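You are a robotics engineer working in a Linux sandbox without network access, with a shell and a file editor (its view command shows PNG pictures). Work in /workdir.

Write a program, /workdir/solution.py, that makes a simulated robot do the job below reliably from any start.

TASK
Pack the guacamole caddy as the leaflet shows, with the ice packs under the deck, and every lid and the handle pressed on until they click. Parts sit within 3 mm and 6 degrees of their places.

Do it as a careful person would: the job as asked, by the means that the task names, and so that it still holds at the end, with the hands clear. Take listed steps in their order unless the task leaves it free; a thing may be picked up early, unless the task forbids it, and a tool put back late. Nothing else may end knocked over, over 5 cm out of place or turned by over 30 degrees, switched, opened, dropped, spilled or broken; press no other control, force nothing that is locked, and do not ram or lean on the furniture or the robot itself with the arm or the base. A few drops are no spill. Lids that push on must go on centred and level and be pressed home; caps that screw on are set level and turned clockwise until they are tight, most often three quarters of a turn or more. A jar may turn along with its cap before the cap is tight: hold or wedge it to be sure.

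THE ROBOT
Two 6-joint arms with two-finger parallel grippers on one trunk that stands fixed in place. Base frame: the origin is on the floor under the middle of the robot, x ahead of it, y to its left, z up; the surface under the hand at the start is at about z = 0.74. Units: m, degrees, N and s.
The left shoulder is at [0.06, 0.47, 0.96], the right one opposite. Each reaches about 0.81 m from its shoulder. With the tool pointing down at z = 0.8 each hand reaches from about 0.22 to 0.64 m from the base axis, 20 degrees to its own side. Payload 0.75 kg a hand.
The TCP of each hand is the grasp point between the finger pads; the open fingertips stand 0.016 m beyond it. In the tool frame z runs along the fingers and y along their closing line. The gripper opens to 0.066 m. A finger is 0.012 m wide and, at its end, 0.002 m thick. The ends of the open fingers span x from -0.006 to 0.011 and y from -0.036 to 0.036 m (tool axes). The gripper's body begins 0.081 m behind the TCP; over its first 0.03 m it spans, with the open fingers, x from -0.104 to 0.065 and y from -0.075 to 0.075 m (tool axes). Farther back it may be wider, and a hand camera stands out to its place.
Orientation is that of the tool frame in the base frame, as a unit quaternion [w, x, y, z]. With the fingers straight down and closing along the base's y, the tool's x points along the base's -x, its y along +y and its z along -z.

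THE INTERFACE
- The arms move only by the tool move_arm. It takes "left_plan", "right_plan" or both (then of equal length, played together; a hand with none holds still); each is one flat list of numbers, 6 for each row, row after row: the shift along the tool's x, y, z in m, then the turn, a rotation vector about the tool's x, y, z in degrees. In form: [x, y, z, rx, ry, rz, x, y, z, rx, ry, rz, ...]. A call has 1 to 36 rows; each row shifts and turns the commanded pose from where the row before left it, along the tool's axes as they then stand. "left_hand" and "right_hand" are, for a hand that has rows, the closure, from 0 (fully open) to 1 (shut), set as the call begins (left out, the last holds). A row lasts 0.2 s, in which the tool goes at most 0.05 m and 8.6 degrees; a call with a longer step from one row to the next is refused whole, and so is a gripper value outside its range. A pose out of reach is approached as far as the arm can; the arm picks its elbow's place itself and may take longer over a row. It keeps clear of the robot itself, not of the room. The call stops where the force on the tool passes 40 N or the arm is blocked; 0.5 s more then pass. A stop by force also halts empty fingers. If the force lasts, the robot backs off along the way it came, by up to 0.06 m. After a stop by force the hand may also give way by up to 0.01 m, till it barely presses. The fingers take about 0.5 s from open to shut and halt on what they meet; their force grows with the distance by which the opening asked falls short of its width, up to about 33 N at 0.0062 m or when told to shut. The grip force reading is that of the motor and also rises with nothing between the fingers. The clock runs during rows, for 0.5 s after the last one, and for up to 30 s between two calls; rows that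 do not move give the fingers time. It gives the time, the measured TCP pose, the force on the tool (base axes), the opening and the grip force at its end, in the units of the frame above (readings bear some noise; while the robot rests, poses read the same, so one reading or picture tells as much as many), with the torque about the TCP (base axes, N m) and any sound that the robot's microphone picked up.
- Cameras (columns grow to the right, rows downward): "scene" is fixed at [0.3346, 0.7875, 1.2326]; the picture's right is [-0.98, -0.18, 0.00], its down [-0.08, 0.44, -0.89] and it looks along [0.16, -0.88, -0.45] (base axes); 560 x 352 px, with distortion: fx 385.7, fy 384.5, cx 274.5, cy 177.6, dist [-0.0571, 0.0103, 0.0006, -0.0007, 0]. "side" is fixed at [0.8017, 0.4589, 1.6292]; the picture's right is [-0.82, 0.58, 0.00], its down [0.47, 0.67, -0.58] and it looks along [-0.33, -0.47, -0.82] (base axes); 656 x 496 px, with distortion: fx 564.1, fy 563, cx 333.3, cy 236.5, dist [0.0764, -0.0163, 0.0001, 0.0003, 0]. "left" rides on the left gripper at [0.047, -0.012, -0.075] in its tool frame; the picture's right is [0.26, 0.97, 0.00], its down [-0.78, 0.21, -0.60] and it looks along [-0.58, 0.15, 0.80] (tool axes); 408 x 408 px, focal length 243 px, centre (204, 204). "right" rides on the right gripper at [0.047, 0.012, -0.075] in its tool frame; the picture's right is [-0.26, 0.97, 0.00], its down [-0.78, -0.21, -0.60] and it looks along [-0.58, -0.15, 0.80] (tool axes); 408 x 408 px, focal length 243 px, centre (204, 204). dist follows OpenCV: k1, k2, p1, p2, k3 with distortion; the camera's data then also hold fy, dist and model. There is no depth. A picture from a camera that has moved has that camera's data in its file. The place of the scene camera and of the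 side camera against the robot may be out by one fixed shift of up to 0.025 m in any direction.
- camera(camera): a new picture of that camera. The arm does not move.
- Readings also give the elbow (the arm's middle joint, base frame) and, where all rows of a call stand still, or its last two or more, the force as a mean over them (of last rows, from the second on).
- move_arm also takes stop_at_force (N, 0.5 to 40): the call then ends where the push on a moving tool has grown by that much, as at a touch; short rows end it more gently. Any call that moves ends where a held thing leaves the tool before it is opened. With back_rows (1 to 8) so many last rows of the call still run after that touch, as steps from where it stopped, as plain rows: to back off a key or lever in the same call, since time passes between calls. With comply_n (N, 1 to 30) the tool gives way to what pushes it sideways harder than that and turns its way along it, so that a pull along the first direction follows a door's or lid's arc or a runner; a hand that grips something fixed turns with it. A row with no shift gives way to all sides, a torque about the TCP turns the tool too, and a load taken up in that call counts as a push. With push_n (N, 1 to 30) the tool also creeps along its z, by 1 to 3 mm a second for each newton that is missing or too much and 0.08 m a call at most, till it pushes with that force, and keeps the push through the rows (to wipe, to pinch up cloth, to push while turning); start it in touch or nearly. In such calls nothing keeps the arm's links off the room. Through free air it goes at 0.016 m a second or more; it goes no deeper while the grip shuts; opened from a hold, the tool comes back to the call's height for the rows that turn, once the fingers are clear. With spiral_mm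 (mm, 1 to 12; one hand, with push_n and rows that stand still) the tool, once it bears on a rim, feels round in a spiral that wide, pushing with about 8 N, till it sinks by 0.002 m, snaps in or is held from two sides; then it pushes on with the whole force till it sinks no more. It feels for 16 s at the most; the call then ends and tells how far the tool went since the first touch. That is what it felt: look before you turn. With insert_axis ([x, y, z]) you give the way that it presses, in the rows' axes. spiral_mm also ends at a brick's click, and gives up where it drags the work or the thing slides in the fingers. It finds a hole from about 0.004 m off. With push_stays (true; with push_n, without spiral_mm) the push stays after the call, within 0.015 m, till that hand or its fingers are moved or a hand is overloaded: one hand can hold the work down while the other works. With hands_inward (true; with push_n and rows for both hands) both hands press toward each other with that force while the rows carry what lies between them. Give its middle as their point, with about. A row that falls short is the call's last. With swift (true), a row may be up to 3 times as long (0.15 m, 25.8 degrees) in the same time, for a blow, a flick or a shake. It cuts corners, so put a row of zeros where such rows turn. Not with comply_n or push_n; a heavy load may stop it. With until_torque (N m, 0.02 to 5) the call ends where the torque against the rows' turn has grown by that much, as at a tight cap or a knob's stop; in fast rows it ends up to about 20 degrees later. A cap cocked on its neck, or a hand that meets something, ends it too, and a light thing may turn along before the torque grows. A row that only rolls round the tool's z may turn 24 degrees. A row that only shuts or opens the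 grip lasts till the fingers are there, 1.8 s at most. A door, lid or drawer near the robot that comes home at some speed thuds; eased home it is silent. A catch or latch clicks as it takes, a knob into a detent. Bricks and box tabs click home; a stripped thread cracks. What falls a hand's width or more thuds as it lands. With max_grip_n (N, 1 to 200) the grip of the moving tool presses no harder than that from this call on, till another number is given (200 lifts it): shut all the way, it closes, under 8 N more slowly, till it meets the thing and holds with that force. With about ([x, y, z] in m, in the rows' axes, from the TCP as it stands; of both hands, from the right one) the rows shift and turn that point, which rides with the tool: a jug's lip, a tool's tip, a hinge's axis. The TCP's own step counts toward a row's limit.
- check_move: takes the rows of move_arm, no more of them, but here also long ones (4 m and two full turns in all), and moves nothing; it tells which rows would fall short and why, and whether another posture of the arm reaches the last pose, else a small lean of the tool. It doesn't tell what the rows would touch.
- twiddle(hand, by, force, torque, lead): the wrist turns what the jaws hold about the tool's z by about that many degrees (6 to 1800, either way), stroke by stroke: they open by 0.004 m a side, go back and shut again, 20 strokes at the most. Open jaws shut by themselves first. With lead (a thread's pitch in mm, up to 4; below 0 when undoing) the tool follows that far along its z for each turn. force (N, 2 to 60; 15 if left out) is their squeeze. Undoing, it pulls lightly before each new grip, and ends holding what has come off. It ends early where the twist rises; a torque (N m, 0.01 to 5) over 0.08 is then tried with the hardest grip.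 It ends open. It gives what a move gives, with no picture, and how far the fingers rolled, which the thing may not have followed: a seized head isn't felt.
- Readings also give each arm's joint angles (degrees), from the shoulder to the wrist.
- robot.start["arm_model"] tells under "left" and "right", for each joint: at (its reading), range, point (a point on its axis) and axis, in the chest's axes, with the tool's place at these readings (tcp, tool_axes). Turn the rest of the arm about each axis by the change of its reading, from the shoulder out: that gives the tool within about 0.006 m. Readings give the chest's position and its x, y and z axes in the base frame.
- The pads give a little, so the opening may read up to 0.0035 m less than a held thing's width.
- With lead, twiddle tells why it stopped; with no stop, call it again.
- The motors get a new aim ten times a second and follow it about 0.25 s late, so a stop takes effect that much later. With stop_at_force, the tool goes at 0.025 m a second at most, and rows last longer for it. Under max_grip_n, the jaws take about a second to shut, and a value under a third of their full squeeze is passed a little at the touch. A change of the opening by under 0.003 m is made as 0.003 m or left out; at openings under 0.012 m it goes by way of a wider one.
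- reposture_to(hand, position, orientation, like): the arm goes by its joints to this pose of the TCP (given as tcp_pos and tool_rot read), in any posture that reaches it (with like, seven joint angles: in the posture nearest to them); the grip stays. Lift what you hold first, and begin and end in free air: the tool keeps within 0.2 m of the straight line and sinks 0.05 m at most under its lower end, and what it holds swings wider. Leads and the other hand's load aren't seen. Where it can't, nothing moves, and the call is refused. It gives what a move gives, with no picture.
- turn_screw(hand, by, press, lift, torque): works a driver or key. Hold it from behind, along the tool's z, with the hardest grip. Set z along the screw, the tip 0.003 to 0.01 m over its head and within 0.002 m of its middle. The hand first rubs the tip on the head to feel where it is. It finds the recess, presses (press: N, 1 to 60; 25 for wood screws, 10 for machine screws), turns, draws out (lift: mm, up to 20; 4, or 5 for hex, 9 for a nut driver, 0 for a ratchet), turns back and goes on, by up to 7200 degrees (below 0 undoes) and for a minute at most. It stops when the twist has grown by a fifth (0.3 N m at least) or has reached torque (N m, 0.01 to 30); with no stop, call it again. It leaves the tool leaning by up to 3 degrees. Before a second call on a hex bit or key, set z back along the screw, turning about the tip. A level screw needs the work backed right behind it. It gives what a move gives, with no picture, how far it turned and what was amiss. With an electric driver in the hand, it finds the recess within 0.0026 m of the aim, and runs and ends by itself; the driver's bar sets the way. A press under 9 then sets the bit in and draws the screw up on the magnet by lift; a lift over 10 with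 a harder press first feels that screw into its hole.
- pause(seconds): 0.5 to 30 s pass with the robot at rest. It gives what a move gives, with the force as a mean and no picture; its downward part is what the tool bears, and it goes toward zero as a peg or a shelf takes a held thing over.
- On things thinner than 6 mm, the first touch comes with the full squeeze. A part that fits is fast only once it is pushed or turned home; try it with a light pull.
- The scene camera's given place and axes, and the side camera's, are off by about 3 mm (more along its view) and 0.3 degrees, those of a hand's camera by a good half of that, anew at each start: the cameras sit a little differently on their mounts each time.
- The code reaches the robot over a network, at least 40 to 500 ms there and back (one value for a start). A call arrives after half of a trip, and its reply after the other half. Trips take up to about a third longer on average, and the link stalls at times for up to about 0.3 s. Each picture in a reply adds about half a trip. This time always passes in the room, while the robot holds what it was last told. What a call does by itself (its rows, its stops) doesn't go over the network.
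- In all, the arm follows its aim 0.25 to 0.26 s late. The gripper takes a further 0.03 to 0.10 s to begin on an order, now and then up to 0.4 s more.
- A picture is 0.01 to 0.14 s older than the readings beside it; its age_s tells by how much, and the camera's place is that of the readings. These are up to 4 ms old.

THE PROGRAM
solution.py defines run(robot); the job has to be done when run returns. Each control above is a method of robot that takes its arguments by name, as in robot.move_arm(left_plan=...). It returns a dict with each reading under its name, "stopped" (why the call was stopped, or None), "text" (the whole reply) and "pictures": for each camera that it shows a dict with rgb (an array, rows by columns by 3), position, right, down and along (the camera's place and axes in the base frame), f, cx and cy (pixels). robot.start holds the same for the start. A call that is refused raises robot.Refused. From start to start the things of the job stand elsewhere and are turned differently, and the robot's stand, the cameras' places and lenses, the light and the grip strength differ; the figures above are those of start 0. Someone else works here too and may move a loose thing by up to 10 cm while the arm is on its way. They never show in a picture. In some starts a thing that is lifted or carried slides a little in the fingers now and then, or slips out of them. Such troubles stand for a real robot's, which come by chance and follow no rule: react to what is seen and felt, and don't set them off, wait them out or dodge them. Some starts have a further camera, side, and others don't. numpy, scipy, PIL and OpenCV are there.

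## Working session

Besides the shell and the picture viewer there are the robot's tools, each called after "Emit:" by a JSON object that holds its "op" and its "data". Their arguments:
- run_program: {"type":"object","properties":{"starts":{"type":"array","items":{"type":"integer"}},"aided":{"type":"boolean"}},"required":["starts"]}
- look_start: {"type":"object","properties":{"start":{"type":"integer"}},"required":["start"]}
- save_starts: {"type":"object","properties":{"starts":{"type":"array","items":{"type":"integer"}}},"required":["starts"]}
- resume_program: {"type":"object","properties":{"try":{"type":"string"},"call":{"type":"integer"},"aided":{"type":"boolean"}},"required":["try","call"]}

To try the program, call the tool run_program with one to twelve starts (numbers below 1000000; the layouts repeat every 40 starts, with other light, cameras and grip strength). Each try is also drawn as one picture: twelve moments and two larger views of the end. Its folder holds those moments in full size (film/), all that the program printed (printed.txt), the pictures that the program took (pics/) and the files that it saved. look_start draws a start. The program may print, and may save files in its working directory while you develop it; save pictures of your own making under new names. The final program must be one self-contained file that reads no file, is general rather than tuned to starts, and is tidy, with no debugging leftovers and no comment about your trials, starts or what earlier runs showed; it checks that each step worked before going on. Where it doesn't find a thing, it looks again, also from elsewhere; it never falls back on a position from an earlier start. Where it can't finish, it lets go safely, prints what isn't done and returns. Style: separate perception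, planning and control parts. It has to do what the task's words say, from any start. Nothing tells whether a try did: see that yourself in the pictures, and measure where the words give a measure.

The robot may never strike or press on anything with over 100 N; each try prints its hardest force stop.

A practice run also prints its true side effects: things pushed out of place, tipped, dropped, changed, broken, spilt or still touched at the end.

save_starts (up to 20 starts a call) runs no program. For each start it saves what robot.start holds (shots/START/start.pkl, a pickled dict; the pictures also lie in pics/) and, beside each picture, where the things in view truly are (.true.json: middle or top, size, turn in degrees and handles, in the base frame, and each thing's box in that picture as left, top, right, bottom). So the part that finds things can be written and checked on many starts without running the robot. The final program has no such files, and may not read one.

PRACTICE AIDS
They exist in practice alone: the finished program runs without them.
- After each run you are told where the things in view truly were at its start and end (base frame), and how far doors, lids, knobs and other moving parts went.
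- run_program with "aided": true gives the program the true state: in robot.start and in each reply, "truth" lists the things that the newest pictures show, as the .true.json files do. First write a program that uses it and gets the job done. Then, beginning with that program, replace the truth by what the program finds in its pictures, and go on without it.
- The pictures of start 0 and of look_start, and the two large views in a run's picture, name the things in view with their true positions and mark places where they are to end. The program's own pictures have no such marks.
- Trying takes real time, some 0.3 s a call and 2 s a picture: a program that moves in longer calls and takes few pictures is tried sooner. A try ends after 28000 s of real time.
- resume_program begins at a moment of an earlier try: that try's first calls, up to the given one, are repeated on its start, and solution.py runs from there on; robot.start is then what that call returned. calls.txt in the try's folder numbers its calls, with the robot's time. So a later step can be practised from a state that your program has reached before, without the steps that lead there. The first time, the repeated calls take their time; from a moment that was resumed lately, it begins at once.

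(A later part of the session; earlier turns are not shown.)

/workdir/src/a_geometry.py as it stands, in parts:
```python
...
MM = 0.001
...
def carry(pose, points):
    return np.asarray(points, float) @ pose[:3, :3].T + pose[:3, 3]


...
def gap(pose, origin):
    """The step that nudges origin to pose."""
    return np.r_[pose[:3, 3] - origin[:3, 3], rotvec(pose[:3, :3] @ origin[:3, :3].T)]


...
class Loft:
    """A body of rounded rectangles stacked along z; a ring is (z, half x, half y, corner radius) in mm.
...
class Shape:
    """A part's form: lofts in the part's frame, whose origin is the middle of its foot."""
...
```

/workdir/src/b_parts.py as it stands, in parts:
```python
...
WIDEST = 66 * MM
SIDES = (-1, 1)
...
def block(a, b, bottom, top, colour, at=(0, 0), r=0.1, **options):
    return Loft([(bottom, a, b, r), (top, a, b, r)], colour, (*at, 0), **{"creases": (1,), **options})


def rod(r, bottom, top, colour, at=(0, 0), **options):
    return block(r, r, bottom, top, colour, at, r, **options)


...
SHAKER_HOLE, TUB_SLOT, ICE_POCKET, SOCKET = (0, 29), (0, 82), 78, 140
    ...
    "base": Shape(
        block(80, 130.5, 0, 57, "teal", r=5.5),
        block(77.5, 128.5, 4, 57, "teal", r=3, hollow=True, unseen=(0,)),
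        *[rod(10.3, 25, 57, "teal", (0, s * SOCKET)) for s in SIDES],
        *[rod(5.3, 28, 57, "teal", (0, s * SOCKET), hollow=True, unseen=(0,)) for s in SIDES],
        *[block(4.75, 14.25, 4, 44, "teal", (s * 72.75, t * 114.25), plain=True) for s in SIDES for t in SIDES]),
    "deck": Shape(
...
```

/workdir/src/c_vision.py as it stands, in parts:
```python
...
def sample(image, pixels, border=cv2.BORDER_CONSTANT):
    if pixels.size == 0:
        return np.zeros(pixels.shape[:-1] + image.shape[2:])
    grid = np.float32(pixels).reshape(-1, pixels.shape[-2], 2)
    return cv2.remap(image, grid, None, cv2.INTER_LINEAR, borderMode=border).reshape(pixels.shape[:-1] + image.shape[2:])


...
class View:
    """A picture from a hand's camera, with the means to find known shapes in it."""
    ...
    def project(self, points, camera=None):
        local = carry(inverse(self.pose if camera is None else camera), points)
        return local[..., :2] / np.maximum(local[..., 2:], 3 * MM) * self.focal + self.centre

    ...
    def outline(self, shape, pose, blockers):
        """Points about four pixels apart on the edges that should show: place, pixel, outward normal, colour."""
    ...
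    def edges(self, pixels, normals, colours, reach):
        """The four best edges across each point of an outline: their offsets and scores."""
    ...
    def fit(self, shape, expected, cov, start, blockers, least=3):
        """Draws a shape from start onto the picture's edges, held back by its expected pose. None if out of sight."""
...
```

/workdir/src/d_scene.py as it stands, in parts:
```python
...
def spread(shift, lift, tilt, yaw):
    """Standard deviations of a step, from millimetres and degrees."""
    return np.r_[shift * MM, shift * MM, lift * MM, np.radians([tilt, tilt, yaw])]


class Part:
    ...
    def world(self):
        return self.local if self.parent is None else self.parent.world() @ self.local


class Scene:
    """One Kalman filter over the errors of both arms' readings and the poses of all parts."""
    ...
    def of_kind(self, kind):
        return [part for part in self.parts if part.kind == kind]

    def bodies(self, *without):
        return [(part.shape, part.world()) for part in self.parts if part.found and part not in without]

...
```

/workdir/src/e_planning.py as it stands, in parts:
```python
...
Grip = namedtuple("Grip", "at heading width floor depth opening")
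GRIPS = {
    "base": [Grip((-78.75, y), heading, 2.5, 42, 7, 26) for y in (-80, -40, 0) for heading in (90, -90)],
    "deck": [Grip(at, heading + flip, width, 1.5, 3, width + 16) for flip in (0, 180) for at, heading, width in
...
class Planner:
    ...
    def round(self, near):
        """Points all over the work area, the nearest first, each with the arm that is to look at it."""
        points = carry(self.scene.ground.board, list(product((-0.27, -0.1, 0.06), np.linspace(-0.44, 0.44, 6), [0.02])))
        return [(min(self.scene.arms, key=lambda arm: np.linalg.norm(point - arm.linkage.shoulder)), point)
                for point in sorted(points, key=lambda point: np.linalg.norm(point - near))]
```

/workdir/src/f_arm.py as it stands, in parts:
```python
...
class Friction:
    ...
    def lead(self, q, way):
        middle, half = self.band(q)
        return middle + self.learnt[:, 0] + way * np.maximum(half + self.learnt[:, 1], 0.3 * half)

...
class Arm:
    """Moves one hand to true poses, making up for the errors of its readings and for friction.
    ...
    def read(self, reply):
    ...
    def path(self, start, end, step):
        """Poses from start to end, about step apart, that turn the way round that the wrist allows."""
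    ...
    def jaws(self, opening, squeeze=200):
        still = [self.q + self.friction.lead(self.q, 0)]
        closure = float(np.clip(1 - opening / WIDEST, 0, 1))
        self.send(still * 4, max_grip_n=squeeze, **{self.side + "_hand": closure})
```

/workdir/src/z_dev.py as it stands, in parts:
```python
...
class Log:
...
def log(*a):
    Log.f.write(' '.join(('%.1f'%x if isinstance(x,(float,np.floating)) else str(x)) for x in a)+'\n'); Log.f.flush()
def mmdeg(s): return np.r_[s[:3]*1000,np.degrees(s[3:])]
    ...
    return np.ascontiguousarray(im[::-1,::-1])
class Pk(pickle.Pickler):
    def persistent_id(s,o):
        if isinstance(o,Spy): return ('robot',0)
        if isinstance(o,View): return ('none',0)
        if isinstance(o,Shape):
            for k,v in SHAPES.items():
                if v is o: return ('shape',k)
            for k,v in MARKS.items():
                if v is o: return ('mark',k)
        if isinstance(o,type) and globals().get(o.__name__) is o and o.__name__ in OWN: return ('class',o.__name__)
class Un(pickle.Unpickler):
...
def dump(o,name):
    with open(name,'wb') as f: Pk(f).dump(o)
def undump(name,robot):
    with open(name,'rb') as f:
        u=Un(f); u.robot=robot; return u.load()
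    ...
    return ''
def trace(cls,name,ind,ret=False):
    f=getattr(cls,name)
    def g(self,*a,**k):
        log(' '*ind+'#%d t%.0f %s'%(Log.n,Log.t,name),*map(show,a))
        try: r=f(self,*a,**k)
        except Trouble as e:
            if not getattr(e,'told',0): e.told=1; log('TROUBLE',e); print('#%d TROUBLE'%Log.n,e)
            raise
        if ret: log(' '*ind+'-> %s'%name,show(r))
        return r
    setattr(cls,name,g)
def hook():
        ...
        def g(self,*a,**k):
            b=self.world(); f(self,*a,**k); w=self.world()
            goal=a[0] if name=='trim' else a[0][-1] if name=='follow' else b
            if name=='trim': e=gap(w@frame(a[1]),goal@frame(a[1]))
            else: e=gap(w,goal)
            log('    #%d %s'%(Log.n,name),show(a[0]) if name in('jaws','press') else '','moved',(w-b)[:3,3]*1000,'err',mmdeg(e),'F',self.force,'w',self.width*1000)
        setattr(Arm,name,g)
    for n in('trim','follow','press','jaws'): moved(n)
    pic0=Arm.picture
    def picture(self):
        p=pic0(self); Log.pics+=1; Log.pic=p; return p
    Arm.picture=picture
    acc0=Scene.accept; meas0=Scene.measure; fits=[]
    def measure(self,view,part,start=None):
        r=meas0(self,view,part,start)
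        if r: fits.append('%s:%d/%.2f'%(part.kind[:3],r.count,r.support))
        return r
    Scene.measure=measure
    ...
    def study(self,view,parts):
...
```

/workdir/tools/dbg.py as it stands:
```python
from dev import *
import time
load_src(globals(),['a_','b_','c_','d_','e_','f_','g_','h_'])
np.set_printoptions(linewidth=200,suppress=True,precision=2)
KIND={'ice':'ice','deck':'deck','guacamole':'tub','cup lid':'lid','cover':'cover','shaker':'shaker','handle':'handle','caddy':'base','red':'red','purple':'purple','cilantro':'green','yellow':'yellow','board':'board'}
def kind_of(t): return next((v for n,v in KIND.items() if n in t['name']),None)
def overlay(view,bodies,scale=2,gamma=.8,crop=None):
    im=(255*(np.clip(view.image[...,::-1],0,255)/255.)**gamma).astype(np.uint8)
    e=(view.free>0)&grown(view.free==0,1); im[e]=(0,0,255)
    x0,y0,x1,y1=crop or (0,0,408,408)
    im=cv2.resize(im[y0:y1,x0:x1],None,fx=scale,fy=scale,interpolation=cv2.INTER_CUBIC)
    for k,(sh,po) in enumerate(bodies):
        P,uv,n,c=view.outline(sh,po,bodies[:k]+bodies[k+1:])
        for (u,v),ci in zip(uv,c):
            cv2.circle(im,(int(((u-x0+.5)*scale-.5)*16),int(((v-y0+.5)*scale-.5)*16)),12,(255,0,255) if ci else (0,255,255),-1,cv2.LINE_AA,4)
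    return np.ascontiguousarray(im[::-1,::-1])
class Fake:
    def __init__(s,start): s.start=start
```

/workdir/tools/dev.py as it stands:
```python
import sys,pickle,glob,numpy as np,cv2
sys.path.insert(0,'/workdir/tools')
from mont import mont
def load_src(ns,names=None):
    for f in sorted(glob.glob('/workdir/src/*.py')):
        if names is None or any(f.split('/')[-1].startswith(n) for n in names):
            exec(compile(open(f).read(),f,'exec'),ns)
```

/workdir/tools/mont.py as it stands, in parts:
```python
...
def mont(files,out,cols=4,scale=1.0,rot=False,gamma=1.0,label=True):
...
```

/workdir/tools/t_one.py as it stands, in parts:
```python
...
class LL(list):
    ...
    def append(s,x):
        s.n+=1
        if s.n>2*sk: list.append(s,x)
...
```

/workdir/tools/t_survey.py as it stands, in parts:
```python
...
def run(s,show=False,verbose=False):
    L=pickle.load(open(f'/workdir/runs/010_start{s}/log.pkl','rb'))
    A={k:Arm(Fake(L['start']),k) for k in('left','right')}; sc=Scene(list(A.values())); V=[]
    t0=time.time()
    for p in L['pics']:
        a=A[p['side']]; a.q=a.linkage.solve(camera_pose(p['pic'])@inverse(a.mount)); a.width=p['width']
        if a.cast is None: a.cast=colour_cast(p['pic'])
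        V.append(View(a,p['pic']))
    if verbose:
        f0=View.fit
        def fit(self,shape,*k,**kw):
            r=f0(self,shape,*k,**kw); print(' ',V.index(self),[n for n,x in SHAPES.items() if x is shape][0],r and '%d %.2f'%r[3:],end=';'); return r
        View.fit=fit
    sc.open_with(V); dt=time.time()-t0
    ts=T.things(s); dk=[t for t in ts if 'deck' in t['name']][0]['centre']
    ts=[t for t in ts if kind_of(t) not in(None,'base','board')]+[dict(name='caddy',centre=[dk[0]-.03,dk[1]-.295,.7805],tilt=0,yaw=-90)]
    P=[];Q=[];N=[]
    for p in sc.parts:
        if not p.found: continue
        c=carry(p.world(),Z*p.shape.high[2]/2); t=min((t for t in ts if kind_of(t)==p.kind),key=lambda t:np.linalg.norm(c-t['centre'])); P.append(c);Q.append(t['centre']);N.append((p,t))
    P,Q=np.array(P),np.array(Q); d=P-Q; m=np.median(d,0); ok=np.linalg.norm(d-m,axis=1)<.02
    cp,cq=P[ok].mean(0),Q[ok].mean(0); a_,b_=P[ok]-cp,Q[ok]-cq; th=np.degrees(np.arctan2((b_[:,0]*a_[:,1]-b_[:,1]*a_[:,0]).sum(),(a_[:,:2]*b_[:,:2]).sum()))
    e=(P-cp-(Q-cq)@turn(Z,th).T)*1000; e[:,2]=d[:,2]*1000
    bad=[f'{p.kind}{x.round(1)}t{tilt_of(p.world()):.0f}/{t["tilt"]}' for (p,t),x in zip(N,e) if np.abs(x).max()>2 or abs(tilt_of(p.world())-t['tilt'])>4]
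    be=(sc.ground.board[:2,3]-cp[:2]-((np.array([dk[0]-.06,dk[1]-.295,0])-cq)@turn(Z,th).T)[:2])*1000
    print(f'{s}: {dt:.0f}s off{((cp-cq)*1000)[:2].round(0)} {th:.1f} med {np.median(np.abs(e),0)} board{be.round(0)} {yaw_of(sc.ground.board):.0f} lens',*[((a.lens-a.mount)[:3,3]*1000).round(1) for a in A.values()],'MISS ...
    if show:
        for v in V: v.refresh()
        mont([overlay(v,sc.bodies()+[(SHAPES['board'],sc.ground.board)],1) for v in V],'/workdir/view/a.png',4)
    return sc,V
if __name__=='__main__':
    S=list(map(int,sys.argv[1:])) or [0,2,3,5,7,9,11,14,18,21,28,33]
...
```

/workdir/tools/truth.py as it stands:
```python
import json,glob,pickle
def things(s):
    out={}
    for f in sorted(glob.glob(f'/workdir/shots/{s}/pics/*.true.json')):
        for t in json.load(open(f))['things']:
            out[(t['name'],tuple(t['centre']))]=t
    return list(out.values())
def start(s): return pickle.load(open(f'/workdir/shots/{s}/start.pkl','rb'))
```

```bash
cd /workdir/runs/011_start0 && cut -c1-260 log.txt; ls | head -50; wc -l ../../src/*.py
```

```text
== call 0 t 0 packed 0 cpu 0.5
    #1 follow  moved [-89.7  10.5  39.4] err [ 0.6  0.6  1.4 -0.2 -0.3  0. ] F [ 1.6 -4.9  1.2] w 65.9
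    #3 follow  moved [170.    1.6 -48.8] err [ 0.9  2.   2.1 -0.2 -0.1  0.1] F [-1.6  1.3 -0.5] w 65.9
    #5 follow  moved [ 48.2 208.6  -3.4] err [-0.9  0.2 -1.8 -0.7  0.5  0. ] F [ 2.3 -1.3  0.3] w 65.9
    #7 follow  moved [-220.9   61.4   52.3] err [-1.3  1.3  0.2 -0.2 -0.1 -0.2] F [ 2.4 -0.6 -0.1] w 65.9
    #9 follow  moved [-168.9 -156.6   39.7] err [-1.4  0.4 -2.3  0.2 -0.3 -0.2] F [2.3 0.1 0.9] w 65.9
    #11 follow  moved [221.4  -8.7 -45.9] err [-0.1  1.5  1.5  0.3  0.   0.2] F [-3.2 -0.3 -1.7] w 65.9
    #13 follow  moved [-18.9 258.3  -0.7] err [ 1.  -0.2  0.4 -0.4 -0.1 -0.2] F [-1.4 -1.2 -1.5] w 65.9
    #15 follow  moved [-200.4    0.8   46.4] err [ 0.6  0.3 -3.1 -0.4 -0.3  0.1] F [ 2.3  3.2 -1. ] w 65.9
survey missing []
== call 16 t 25.9 packed 0 cpu 4.8
#16 t26 take tub right(0, 0)/h90/p5/c3.0
    #17 jaws 0.066 moved [ 0.5 -0.3  0.7] err [ 0.5 -0.3  0.7 -0.1 -0.3  0. ] F [-1.3 -0.4 -0.3] w 65.9
 #17 t34 travel right [466.9 -56.5 870.7]/az-23/p5
    #18 follow  moved [ 207.1  136.6 -176.4] err [ 3.  -2.2  2.4 -0.1  0.  -0.1] F [-3.8 -4.8 -1.2] w 65.9
   #19 look right bas:319/0.85 tub:119/0.91 cov:58/0.88 red:45/0.89 pur:39/0.90 yel:34/0.91
      err tub[5 2 0] cov[6 2 0] red[8 2 0] pur[9 2 0] yel[9 2 0]
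    #20 follow  moved [ -4.7   3.8 -43. ] err [ 0.5  2.2  0.7  0.2 -0.5  0.4] F [0.7 0.7 1.7] w 65.9
   #21 look right bas:290/0.87 tub:154/0.89 cov:33/0.84 red:23/0.86
      err tub[5 3 0] cov[6 2 0] red[8 2 0]
    #22 follow  moved [ -0.3  -2.  -23.7] err [ 0.3  0.   2.1 -0.1 -0.2 -0.2] F [-4.1 -3.9  0.3] w 65.9
    #23 trim  moved [-0.3  0.  -4. ] err [ 0.   0.  -1.9 -0.2  0.  -0.2] F [-0.5 -1.8 -0.1] w 65.9
    #24 trim  moved [0.2 0.3 2.3] err [ 0.2  0.3  0.4 -0.3  0.   0.4] F [-0.3 -0.9 -1.2] w 65.9
    #25 jaws 0 moved [2.1 0.6 3.1] err [ 2.1  0.6  3.1  0.1 -0.4  0. ] F [-3.8 -3.1  0.6] w 54.6
    #26 follow  moved [ 0.7  0.7 39.3] err [ 0.7  0.7 -5.7 -0.3  0.3  0.1] F [ 2.4  2.6 -3.9] w 54.6
   #27 look right bas:213/0.84 tub:141/0.91 cov:29/0.88 red:15/0.90 pur:32/0.88 yel:15/0.91 inhand[-1.6  1.2 -0.1 -0.2 -0.9 -0.4]
      err tub[ 5  1 -2]t1/0 cov[6 2 0] red[8 2 0] pur[9 3 0] yel[9 2 0]
#27 t51 put tub right(0, 0)/h90/p5/c3.0 seat[ 300. -310.  740.]
 #27 t51 travel right [ 302.  -306.7  824.7]/az60/p5
    #28 follow  moved [-166.8 -251.4  -19.9] err [ 0.9  0.4  1.1  0.6 -0.6 -0.2] F [ 1.2  2.2 -1.9] w 54.6
   #29 look right bas:46/0.83 ice:26/0.93 tub:140/0.90 cov:61/0.86 inhand[ 1.   0.8 -1.2  0.6  1.5  0.1]
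      err ice[5 4 0] tub[7 0 0] cov[6 2 0]
 #29 t57 sink right tub 
    #30 trim  moved [ 2.3  1.3 -4.7] err [ 1.1  0.8  1.3 -0.2 -0.2 -0. ] F [-0.8 -0.1 -1.1] w 54.6
    #31 trim  moved [ 0.  -1.  -5.5] err [ 0.8 -0.2  0.5 -0.2  0.2  0.2] F [-0.9  0.4 -1.6] w 54.6
    #32 trim  moved [-1.  -0.8 -6.3] err [ 0.2 -0.7 -0.3  0.1 -0.2  0. ] F [ 1.5  0.6 -1.9] w 54.6
    #33 trim  moved [ 0.2  0.2 -5.5] err [ 0.4 -0.5  0.5  0.1 -0.3  0.1] F [-0.7 -0.1 -1.8] w 54.6
    #34 trim  moved [ 0.3  0.7 -4.7] err [ 0.7  0.4  1.3  0.3 -0.3 -0.3] F [ 0.5  0.  -1.7] w 54.6
    #35 trim  moved [ 0.   0.4 -4.5] err [ 0.7  0.8  1.2  0.4 -0.3 -0.3] F [-0.4  0.2 -1.2] w 54.2
    #36 trim  moved [ 0.7 -0.5 -0.2] err [ 1.6  0.2  1.1  0.2 -0.6 -0.3] F [ 0.6 -0.4 -2.1] w 54.2
    #37 trim  moved [ 1.   0.5 -1.1] err [ 2.9  0.7  2.9  0.3 -0.8 -0.3] F [ 0.3 -0.5  2.2] w 54.2
 -> sink -0.0005599
 #37 t71 release right tub  
    #38 jaws 0.061 moved [ 0.3 -0.2 -0.1] err [ 0.3 -0.2 -0.1  0.1 -0.   0.1] F [ 2.1  1.  -1.8] w 61.2
    #39 follow  moved [-1.2 -0.6 62.1] err [-1.2 -0.6  0.1  0.2 -0.3 -0.1] F [-1.3 -0.2 -2.3] w 61.2
   #40 look right bas:132/0.87 dec:114/0.86 ice:26/0.91 ice:19/0.90 tub:126/0.88 cov:71/0.85
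      err dec[3 4 0] ice[5 4 0] ice[3 4 0] tub[6 1 0]t1/0 cov[6 2 0]
== call 40 t 76.2 packed 0 cpu 7.8
#40 t76 take cover right(0, 0)/h90/p0/c2.5
    #41 jaws 0.036 moved [0.9 0.4 0.3] err [0.9 0.4 0.3 0.1 0.  0. ] F [ 2.8  0.8 -1.2] w 36.3
 #41 t79 travel right [ 478.1 -173.4  842.2]/az90/p0
    #42 follow  moved [174.5 132.8 -13.2] err [-0.2 -1.6 -0.7 -0.4  0.3  0.2] F [-4.  -2.4  0.4] w 36.3
   #43 look right bas:172/0.78 dec:120/0.91 ice:44/0.71 ice:29/0.90 cov:134/0.92
      err dec[3 4 0] ice[5 4 0] ice[3 3 0] cov[ 6 -1  1]
    #44 follow  moved [  0.1   0.9 -41.4] err [ 1.   0.6  0.5 -0.   0.  -0.1] F [-1.8 -0.6  1.5] w 36.3
   #45 look right bas:136/0.81 dec:14/0.92 ice:42/0.76 cov:140/0.90
      err dec[3 4 0] ice[5 4 0] cov[6 0 1]
    #46 follow  moved [  0.6   0.4 -20.2] err [ 1.1  0.1  0.2  0.1 -0.  -0. ] F [-2.1 -0.5  0.5] w 36.3
    #47 trim  moved [-0.3  0.2 -0. ] err [ 0.9  0.3  0.2  0.1  0.  -0.1] F [ 1.6 -0.6  0.3] w 36.3
    #48 trim  moved [-0.1  0.1  0.1] err [ 0.8  0.4  0.3  0.1  0.  -0.1] F [ 1.4  1.8 -1. ] w 36.3
    #49 trim  moved [-0.6 -0.2  0.1] err [ 0.2  0.2  0.3 -0.1  0.1 -0. ] F [-1.1 -1.  -0.3] w 36.3
    #50 jaws 0 moved [-0.3  0.6  0.2] err [-0.3  0.6  0.2  0.1  0.1 -0.1] F [-1.2 -1.4 -0.2] w 12.9
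    #51 follow  moved [-1.2 -0.5 44.5] err [-1.2 -0.5 -0.5 -0.2  0.3  0.3] F [-0.8 -1.1 -1.4] w 12.9
   #52 look right bas:75/0.76 cov:90/0.91 inhand[-1.3  0.5 -0.1 -0.3  0.1  0.1]
      err cov[6 0 0]
#52 t97 put cover right(0, 0)/h90/p0/c2.5 seat[ 300. -520.  740.]
 #52 t97 travel right [ 302.1 -520.8  798.5]/az-15/p0
    #53 follow  moved [-173.5 -341.4  -27.1] err [ 0.6  3.9  0.3  0.8 -0.6 -0.1] F [-0.5  0.3  0.2] w 12.9
   #54 look right cov:90/0.90 inhand[ 0.2 -0.1  0.   0.4 -0.4  0.1]
      err cov[8 0 0]t1/1
 #54 t104 sink right cover 
    #55 trim  moved [ 0.1 -0.8 -5.9] err [ 0.6  3.6  0.1  0.5 -0.7  0. ] F [-1.9 -0.4  0.9] w 12.9
    #56 trim  moved [ 0.4  0.2 -6.4] err [ 0.9  3.9 -0.3  0.6 -0.6 -0.3] F [-1.5 -0.3 -0.5] w 12.9
    #57 trim  moved [ 0.9 -0.4 -6. ] err [ 1.9  3.4  0.   0.5 -0.7 -0.2] F [0.4 0.4 0.9] w 12.9
    #58 trim  moved [-0.7  0.4 -5.2] err [ 1.1  4.   0.8  0.8 -0.4 -0.7] F [-1.1  0.4 -1.3] w 12.9
    #59 trim  moved [-0.3 -0.4 -5.6] err [ 0.7  3.5  0.4  0.6 -0.2 -0.5] F [-0.6  0.4 -0.5] w 12.9
    #60 trim  moved [ 0.  -0.4 -0.4] err [ 0.7  3.1  1.   0.5 -0.2 -0.5] F [-1.4  0.3  2.7] w 12.9
 -> sink 0.0004634
 #60 t115 release right cover  
    #61 jaws 0.02 moved [0.4 3.  0. ] err [ 0.4  3.   0.   0.5 -0.  -0.5] F [ 0.3  0.1 -1.3] w 19.9
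    #62 follow  moved [-0.2  3.2 57.7] err [-0.2  3.2  0.7  0.8 -0.2 -0.2] F [-0.1  0.  -1.4] w 19.9
   #63 look right cov:123/0.92
      err cov[ 8 -1  1]
== call 63 t 120.0 packed 0 cpu 9.7
#63 t120 draw base right(-78.75, -80)/h90/p0/c8.1 [ 505.9 -127.9  752. ]/az20/p0
    #64 jaws 0.026 moved [0.8 0.9 0.2] err [ 0.8  0.9  0.2  0.3 -0.1 -0.5] F [ 1.1 -0.6  0.5] w 25.7
 #64 t123 travel right [ 547.5 -175.4  875.6]/az90/p0
    #65 follow  moved [246.2 332.4  45.2] err [ 2.3 -3.5 -3.7 -1.   0.3 -0.9] F [-2.5 -1.4 -0.6] w 25.7
   #66 look right bas:393/0.75 dec:185/0.91
      err bas[6 1 1] dec[3 4 0]
    #67 follow  moved [ -0.3   2.1 -37.9] err [ 1.5 -0.5  1.3 -0.3 -0.2 -0.2] F [-4.6 -3.  -0.2] w 25.7
   #68 look right bas:402/0.57 dec:147/0.93
      err dec[3 4 0]
TROUBLE the base has moved
Traceback (most recent call last):
  File "solution.py", line 1705, in run
    else: run_plain(spy)
          ~~~~~~~~~^^^^^
  File "solution.py", line 1573, in run
    Packer(robot).work()
    ~~~~~~~~~~~~~~~~~~^^
  File "solution.py", line 1569, in work
    self.step()
    ~~~~~~~~~^^
  File "solution.py", line 1695, in step
    n=len(self.packed); step0(self)
                        ~~~~~^^^^^^
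  File "solution.py", line 1563, in step
    self.fetch_base()
    ~~~~~~~~~~~~~~~^^
  File "solution.py", line 1537, in fetch_base
    self.hands.draw(base, grasp, berth)
    ~~~~~~~~~~~~~~~^^^^^^^^^^^^^^^^^^^^
  File "solution.py", line 1635, in g
    try: r=f(self,*a,**k)
           ~^^^^^^^^^^^^^
  File "solution.py", line 1465, in draw
    self.seize(base, grasp)
    ~~~~~~~~~~^^^^^^^^^^^^^
  File "solution.py", line 1383, in seize
    raise Trouble(f"the {part.kind} has moved")
<run_path>.Trouble: the base has moved

calls.txt
ckpt000.pkl
ckpt016.pkl
ckpt040.pkl
ckpt063.pkl
film
film.png
log.txt
look019.jpg
look019.pkl
look021.jpg
look021.pkl
look027.jpg
look027.pkl
look029.jpg
look029.pkl
look040.jpg
look040.pkl
look043.jpg
look043.pkl
look045.jpg
look045.pkl
look052.jpg
look052.pkl
look054.jpg
look054.pkl
look063.jpg
look063.pkl
look066.jpg
look066.pkl
look068.jpg
look068.pkl
pics
printed.txt
solution.py
survey.jpg
  188 ../../src/a_geometry.py
   85 ../../src/b_parts.py
  276 ../../src/c_vision.py
  261 ../../src/d_scene.py
  272 ../../src/e_planning.py
  219 ../../src/f_arm.py
  170 ../../src/g_hands.py
  102 ../../src/h_task.py
  136 ../../src/z_dev.py
 1709 total
```

View /workdir/runs/011_start0/look066.jpg

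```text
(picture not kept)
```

```bash
cd /workdir/runs/011_start0 && head -c 1500 calls.txt; echo; ls pics | head -4; python - <<'E'
import sys; sys.path.insert(0,'/workdir/tools')
import truth as T
for s in range(0,40,4):
    st=T.start(s); print(st['right_tcp_pos'],st['right_tool_rot'],st['left_tcp_pos'],st['left_tool_rot'])
E
```

```text
1 2.3 s move_arm
2 2.5 s camera
3 5.5 s move_arm
4 5.7 s camera
5 8.9 s move_arm
6 9.1 s camera
7 12.2 s move_arm
8 12.5 s camera
9 15.6 s move_arm
10 15.9 s camera
11 19.0 s move_arm
12 19.2 s camera
13 22.6 s move_arm
14 22.8 s camera
15 25.9 s move_arm
16 26.2 s camera
17 33.8 s move_arm
18 37.8 s move_arm
19 38.1 s camera
20 41.0 s move_arm
21 41.2 s camera
22 43.6 s move_arm
23 45.2 s move_arm
24 46.8 s move_arm
25 48.4 s move_arm
26 50.9 s move_arm
27 51.2 s camera
28 57.2 s move_arm
29 57.5 s camera
30 59.6 s move_arm
31 61.3 s move_arm
32 63.1 s move_arm
33 64.8 s move_arm
34 66.6 s move_arm
35 68.2 s move_arm
36 69.8 s move_arm
37 71.3 s move_arm
38 72.9 s move_arm
39 76.2 s move_arm
40 76.5 s camera
41 79.4 s move_arm
42 82.8 s move_arm
43 83.0 s camera
44 85.9 s move_arm
45 86.1 s camera
46 88.4 s move_arm
47 90.0 s move_arm
48 91.5 s move_arm
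49 93.1 s move_arm
50 94.6 s move_arm
51 97.2 s move_arm
52 97.4 s camera
53 104.2 s move_arm
54 104.5 s camera
55 106.5 s move_arm
56 108.2 s move_arm
57 110.0 s move_arm
58 111.8 s move_arm
59 113.5 s move_arm
60 115.1 s move_arm
61 116.7 s move_arm
62 120.0 s move_arm
63 120.3 s camera
64 122.7 s move_arm
65 128.3 s move_arm
66 128.6 s camera
67 131.5 s move_arm
68 131.8 s camera

000_left.json
000_left.png
000_right.json
000_right.png
[0.4275, -0.293, 1.0079] [-0.005, -0.001, 1.0, -0.003] [0.3503, 0.0501, 1.0119] [-0.005, 0.001, 1.0, 0.006]
[0.3066, -0.1776, 1.0832] [-0.002, 0.0, 1.0, -0.003] [0.3461, 0.0749, 0.9735] [-0.004, 0.0, 1.0, 0.006]
[0.3373, -0.2478, 1.0355] [-0.002, -0.001, 1.0, -0.003] [0.2805, 0.0741, 1.0474] [-0.003, 0.001, 1.0, 0.005]
[0.3628, -0.2618, 1.0956] [-0.004, -0.001, 1.0, -0.003] [0.2882, 0.0316, 1.0448] [-0.003, 0.001, 1.0, 0.007]
[0.391, -0.3776, 1.0836] [-0.004, 0.0, 1.0, -0.003] [0.2898, -0.0001, 1.0474] [-0.003, 0.001, 1.0, 0.005]
[0.4445, -0.2999, 1.0025] [-0.005, -0.001, 1.0, -0.002] [0.3506, 0.0499, 0.9725] [-0.004, 0.001, 1.0, 0.006]
[0.452, -0.3298, 1.0073] [-0.004, 0.0, 1.0, -0.002] [0.3496, 0.0549, 0.9728] [-0.004, 0.001, 1.0, 0.006]
[0.3387, -0.2453, 1.1052] [-0.003, 0.0, 1.0, -0.004] [0.3455, 0.0771, 1.011] [-0.004, 0.0, 1.0, 0.006]
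[0.3579, -0.306, 1.0526] [-0.003, -0.001, 1.0, -0.004] [0.2891, 0.0227, 1.0495] [-0.004, 0.001, 1.0, 0.007]
[0.3703, -0.2735, 1.0752] [-0.003, -0.001, 1.0, -0.004] [0.3499, 0.055, 0.9734] [-0.003, 0.001, 1.0, 0.006]
```

```bash
cd /workdir/tools && cat >> dbg.py <<'E'
import json
_ns=globals()
_src=open('/workdir/src/z_dev.py').read()
exec(_src[_src.index('KINDS='):_src.index('def overlay')]+_src[_src.index('class Pk('):_src.index('def trace')],_ns)
def look(f):
    d=undump('/workdir/runs/'+f,None); return d['scene'],View(d['arm'],d['pic']),d
E
cat > t_shape.py <<'E'
"""usage: t_shape.py kind look.pkl... : coordinate search over shape parameters"""
from dbg import *
def base(a,b,ai,bi,h,r,ri,sr,hr,sy,sb,sh):
    return Shape(block(a,b,0,h,'teal',r=r),block(ai,bi,4,h,'teal',r=ri,hollow=True,unseen=(0,)),
        *[rod(sr,sb,sh,'teal',(0,s*sy)) for s in SIDES],*[rod(hr,28,sh,'teal',(0,s*sy),hollow=True,unseen=(0,)) for s in SIDES],
        *[block(4.75,14.25,4,44,'teal',(s*72.75,t*114.25),plain=True) for s in SIDES for t in SIDES])
def deck(a,b,r,t,cr,cx,c1,c2,sr,sy,ta,tb,ty):
    return Shape(block(a,b,0,t,'white',r=r),*[rod(cr,0,t,'white',(s*cx,y),hollow=True) for s in SIDES for y in(c1,c2)],rod(sr,0,t,'white',(0,sy),hollow=True),block(ta,tb,0,t,'white',(0,ty),hollow=True))
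M={'base':(base,dict(a=80,b=130.5,ai=77.5,bi=128.5,h=57,r=5.5,ri=3,sr=10.3,hr=5.3,sy=140,sb=25,sh=57)),
   'deck':(deck,dict(a=76,b=127,r=6,t=8,cr=23.3,cx=36,c1=-16,c2=-88,sr=12.6,sy=29,ta=55,tb=25,ty=82))}
def refine(kind,files,fixed=(),start={},rounds=(1,.5,.25)):
    fn,P=M[kind]; P={**P,**start}; V=[]
    for f in files:
        sc,v,d=look(f); sc.study(v,sc.parts)
        for p in sc.of_kind(kind):
            if p.found: V.append([v,p.world(),sc.bodies(p)])
    cov=np.diag(spread(2,2,1,1)**2)
    def score(P,upd=False):
        sh=fn(**P); tot=0;n=0
        for e in V:
            v,po,oth=e
            f=v.fit(sh,po,cov/9,po,oth)
            if not f: continue
            if upd: e[1]=f.pose
            pts,pix,nor,col=v.outline(sh,f.pose,oth); off,scr=v.edges(pix,nor,col,3)
            s=(np.sqrt(scr)*np.exp(-.5*(off/.8)**2)).max(1); tot+=s.sum(); n+=len(s)
        return tot/n
    score(P,True); best=score(P,True); print('start',best)
    for st in rounds:
        for k in P:
            if k in fixed: continue
            for sg in(1,-1):
                ok=False
                while True:
                    Q={**P,k:P[k]+sg*st}; s=score(Q)
                    if s>best+1e-4: P,best,ok=Q,s,True
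                    else: break
                if ok: break
        best=score(P,True); print(st,round(best,3),{k:round(v,2) for k,v in P.items()},flush=True)
    return fn(**P),V
if __name__=='__main__':
    sh,V=refine(sys.argv[1],sys.argv[2:])
    mont([overlay(v,[(sh,po)]+[]*0,2) for v,po,o in V[-2:]],'/workdir/view/a.png',2)
E
time python t_shape.py base 011_start0/look0{19,21,27,43,45,66,68}.pkl
```

```text
start 0.511140220493614
1 0.605 {'a': 78, 'b': 131.5, 'ai': 77.5, 'bi': 128.5, 'h': 57, 'r': 6.5, 'ri': 3, 'sr': 10.3, 'hr': 0.3, 'sy': 140, 'sb': 28, 'sh': 57}
0.5 0.635 {'a': 77.5, 'b': 131.5, 'ai': 77.5, 'bi': 128.0, 'h': 57, 'r': 7.5, 'ri': 3.5, 'sr': 10.8, 'hr': 0.3, 'sy': 140.5, 'sb': 28, 'sh': 57}
0.25 0.638 {'a': 77.5, 'b': 131.5, 'ai': 77.5, 'bi': 128.25, 'h': 57, 'r': 7.5, 'ri': 3.5, 'sr': 10.8, 'hr': 0.3, 'sy': 140.25, 'sb': 28, 'sh': 57}
real	0m8.935s
user	0m9.818s
sys	0m0.172s
```

View /workdir/view/a.png

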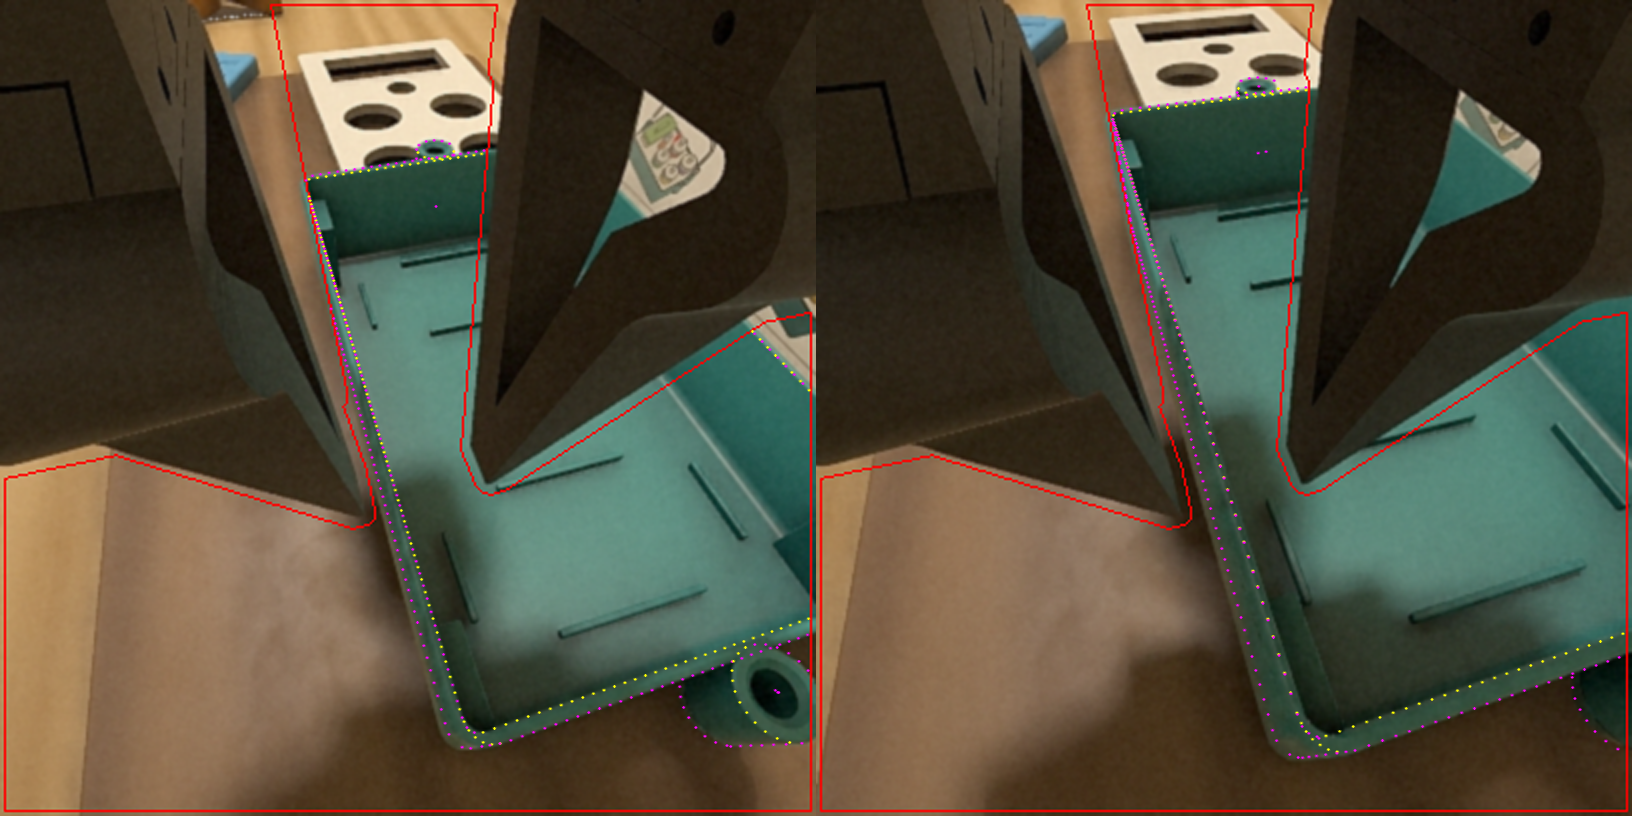

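```bash
cd /workdir/tools && cat >> dbg.py <<'E'
def rect(v,pose,z,x0,x1,y0,y1,k=12,tick=5,gamma=.7,axes=(0,1)):
    xs=np.arange(x0,x1,1/k); ys=np.arange(y1,y0,-1/k); g=np.full((len(ys),len(xs),3),float(z)); g[...,axes[0]]=xs; g[...,axes[1]]=ys[:,None]
    im=sample(v.raw,v.project(carry(pose,g*MM)))[...,::-1]; im=np.clip(im/np.percentile(im,99),0,1)**gamma*255; im=np.ascontiguousarray(im.astype(np.uint8))
    for x in range(int(np.ceil(x0/tick))*tick,x1,tick):
        u=int((x-x0)*k); im[::6,u]=(0,0,255); cv2.putText(im,str(x),(u+1,10),0,.35,(0,255,255),1)
    for y in range(int(np.ceil(y0/tick))*tick,y1,tick):
        u=min(int((y1-y)*k),len(ys)-1); im[u,::6]=(0,0,255); cv2.putText(im,str(y),(1,u-2),0,.35,(0,255,255),1)
    return im
_look=look
def look(f,study=True):
    sc,v,d=_look(f); v.raw=d['pic']['rgb'].astype(np.float32)
    if study: sc.study(v,sc.parts)
    return sc,v,d
E
python - <<'E'
from dbg import *
ims=[]
sc,v,d=look('011_start0/look068.pkl'); b=sc.base.world()
ims.append(rect(v,b,57,-90,-50,-140,-100))
sc,v,d=look('011_start0/look066.pkl'); b=sc.base.world()
ims.append(rect(v,b,57,-20,20,-158,-118))
sc,v,d=look('011_start0/look021.pkl'); b=sc.base.world()
ims.append(rect(v,b,57,-90,-50,-60,-20))
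mont(ims,'/workdir/view/a.png',3)
E
```

```text
(no output)
```

View /workdir/view/a.png

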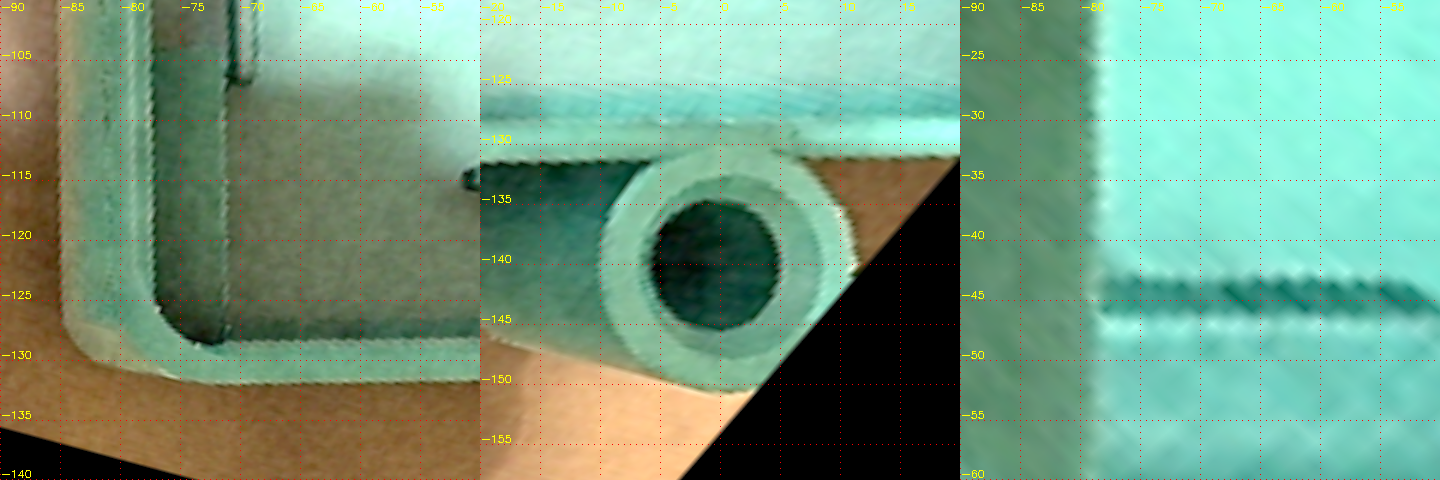

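```bash
cd /workdir && python - <<'E'
p='src/b_parts.py'; s=open(p).read()
s=s.replace('''        block(80, 130.5, 0, 57, "teal", r=5.5),
        block(77.5, 128.5, 4, 57, "teal", r=3, hollow=True, unseen=(0,)),
        *[rod(10.3, 25, 57, "teal", (0, s * SOCKET)) for s in SIDES],
        *[rod(5.3, 28, 57, "teal", (0, s * SOCKET), hollow=True, unseen=(0,)) for s in SIDES],
        *[block(4.75, 14.25, 4, 44, "teal", (s * 72.75, t * 114.25), plain=True) for s in SIDES for t in SIDES]),''',
'''        block(80, 131, 0, 57, "teal", r=8),
        block(77, 128, 4, 57, "teal", r=5, hollow=True, unseen=(0,)),
        *[rod(10.5, 25, 57, "teal", (0, s * SOCKET)) for s in SIDES],
        *[Loft([(28, 5.4), (54.5, 5.4), (57, 7.7)], "teal", (0, s * SOCKET, 0), hollow=True, creases=(1,), unseen=(0,))
          for s in SIDES],
        *[block(4.5, 14, 4, 44, "teal", (s * 72.5, t * 114), plain=True) for s in SIDES for t in SIDES]),''')
open(p,'w').write(s)
p='src/e_planning.py'; s=open(p).read()
s=s.replace("Grip((-78.75, y), heading, 2.5,","Grip((-78.5, y), heading, 3,")
open(p,'w').write(s)
p='src/f_arm.py'; s=open(p).read()
s=s.replace('''        still = [self.q + self.friction.lead(self.q, 0)]
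        closure = float(np.clip(1 - opening / WIDEST, 0, 1))
        self.send(still * 4, max_grip_n=squeeze, **{self.side + "_hand": closure})''','''        closure = float(np.clip(1 - opening / WIDEST, 0, 1))
        self.read(self.robot.move_arm(max_grip_n=squeeze, **{self.side + "_plan": [0] * 6, self.side + "_hand": closure}))''')
open(p,'w').write(s)
p='src/z_dev.py'; s=open(p).read()
s=s.replace('''    pic0=Arm.picture
''','''    send0=Arm.send
    def send(self,aims,**k):
        q0=self.q; send0(self,aims,**k)
        with open('moves.pkl','ab') as f: pickle.dump(dict(n=Log.n,side=self.side,q0=q0,aims=np.array(aims),q=self.q,w=self.width,F=self.force,stopped=self.stopped,learnt=self.friction.learnt.copy(),held=getattr(Log,'held',None)),f)
    Arm.send=send
    att0=Scene.attach
    def attach(self,part,parent):
        att0(self,part,parent); Log.held=next((p.kind for p in self.parts if p.parent in self.arms),None)
    Scene.attach=attach
    rec0=Scene.recover
    def recover(self,view,part):
        fits.clear(); b=part.world(); rec0(self,view,part); log('     recover',part.kind,*fits,part.seen_in is view,mmdeg(gap(part.world(),b)))
    Scene.recover=recover
    pic0=Arm.picture
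''')
open(p,'w').write(s)
E
cd tools; cat > t_look.py <<'E'
from dbg import *
m0=Scene.measure
def measure(self,view,part,start=None):
    b=part.world(); r=m0(self,view,part,start)
    if r: print('%s:%d/%.2f'%(part.kind[:3],r.count,r.support),mmdeg(gap(r.pose,b)).round(1),end=' ')
    return r
Scene.measure=measure
ims=[]
for f in sys.argv[1:]:
    print(f,end=' '); sc,v,d=look(f); print(); ims.append(overlay(v,sc.bodies()))
mont(ims[-2:],'/workdir/view/a.png',min(2,len(ims)))
E
python t_look.py 011_start0/look0{43,45,66,68}.pkl
```

```text
011_start0/look043.pkl bas:175/0.78 [-1.8 -0.1 -0.7  0.1  0.1 -0.1] dec:123/0.90 [ 1.2 -0.2 -0.4 -0.  -0.1 -0.2] ice:43/0.70 [-0.3 -0.3 -0.2 -0.  -0.   0. ] ice:29/0.90 [-0.1 -0.2 -0.3 -0.  -0.   0.1] cov:134/0.92 [ 0.2 -2.4  0.5 -0.2 -0.  -0. ] 
011_start0/look045.pkl bas:136/0.82 [-0.3  0.2 -0.3  0.   0.   0. ] dec:13/0.91 [ 0.2 -0.   0.1  0.   0.  -0. ] ice:41/0.77 [-0.2 -0.2 -0.1  0.  -0.   0.1] cov:140/0.90 [ 0.   0.3  0.2 -0.1 -0.1  0. ] 
011_start0/look066.pkl bas:375/0.82 [ 0.5 -2.4  0.   0.2 -0.6 -0.1] dec:186/0.92 [ 0.7 -0.9 -0.9 -0.1 -0.  -0.1] 
011_start0/look068.pkl bas:371/0.71 [ 0.2 -0.7  0.6  0.1 -0.2 -0.1] dec:145/0.93 [ 0.1 -0.  -0.1 -0.  -0.  -0. ] 
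```

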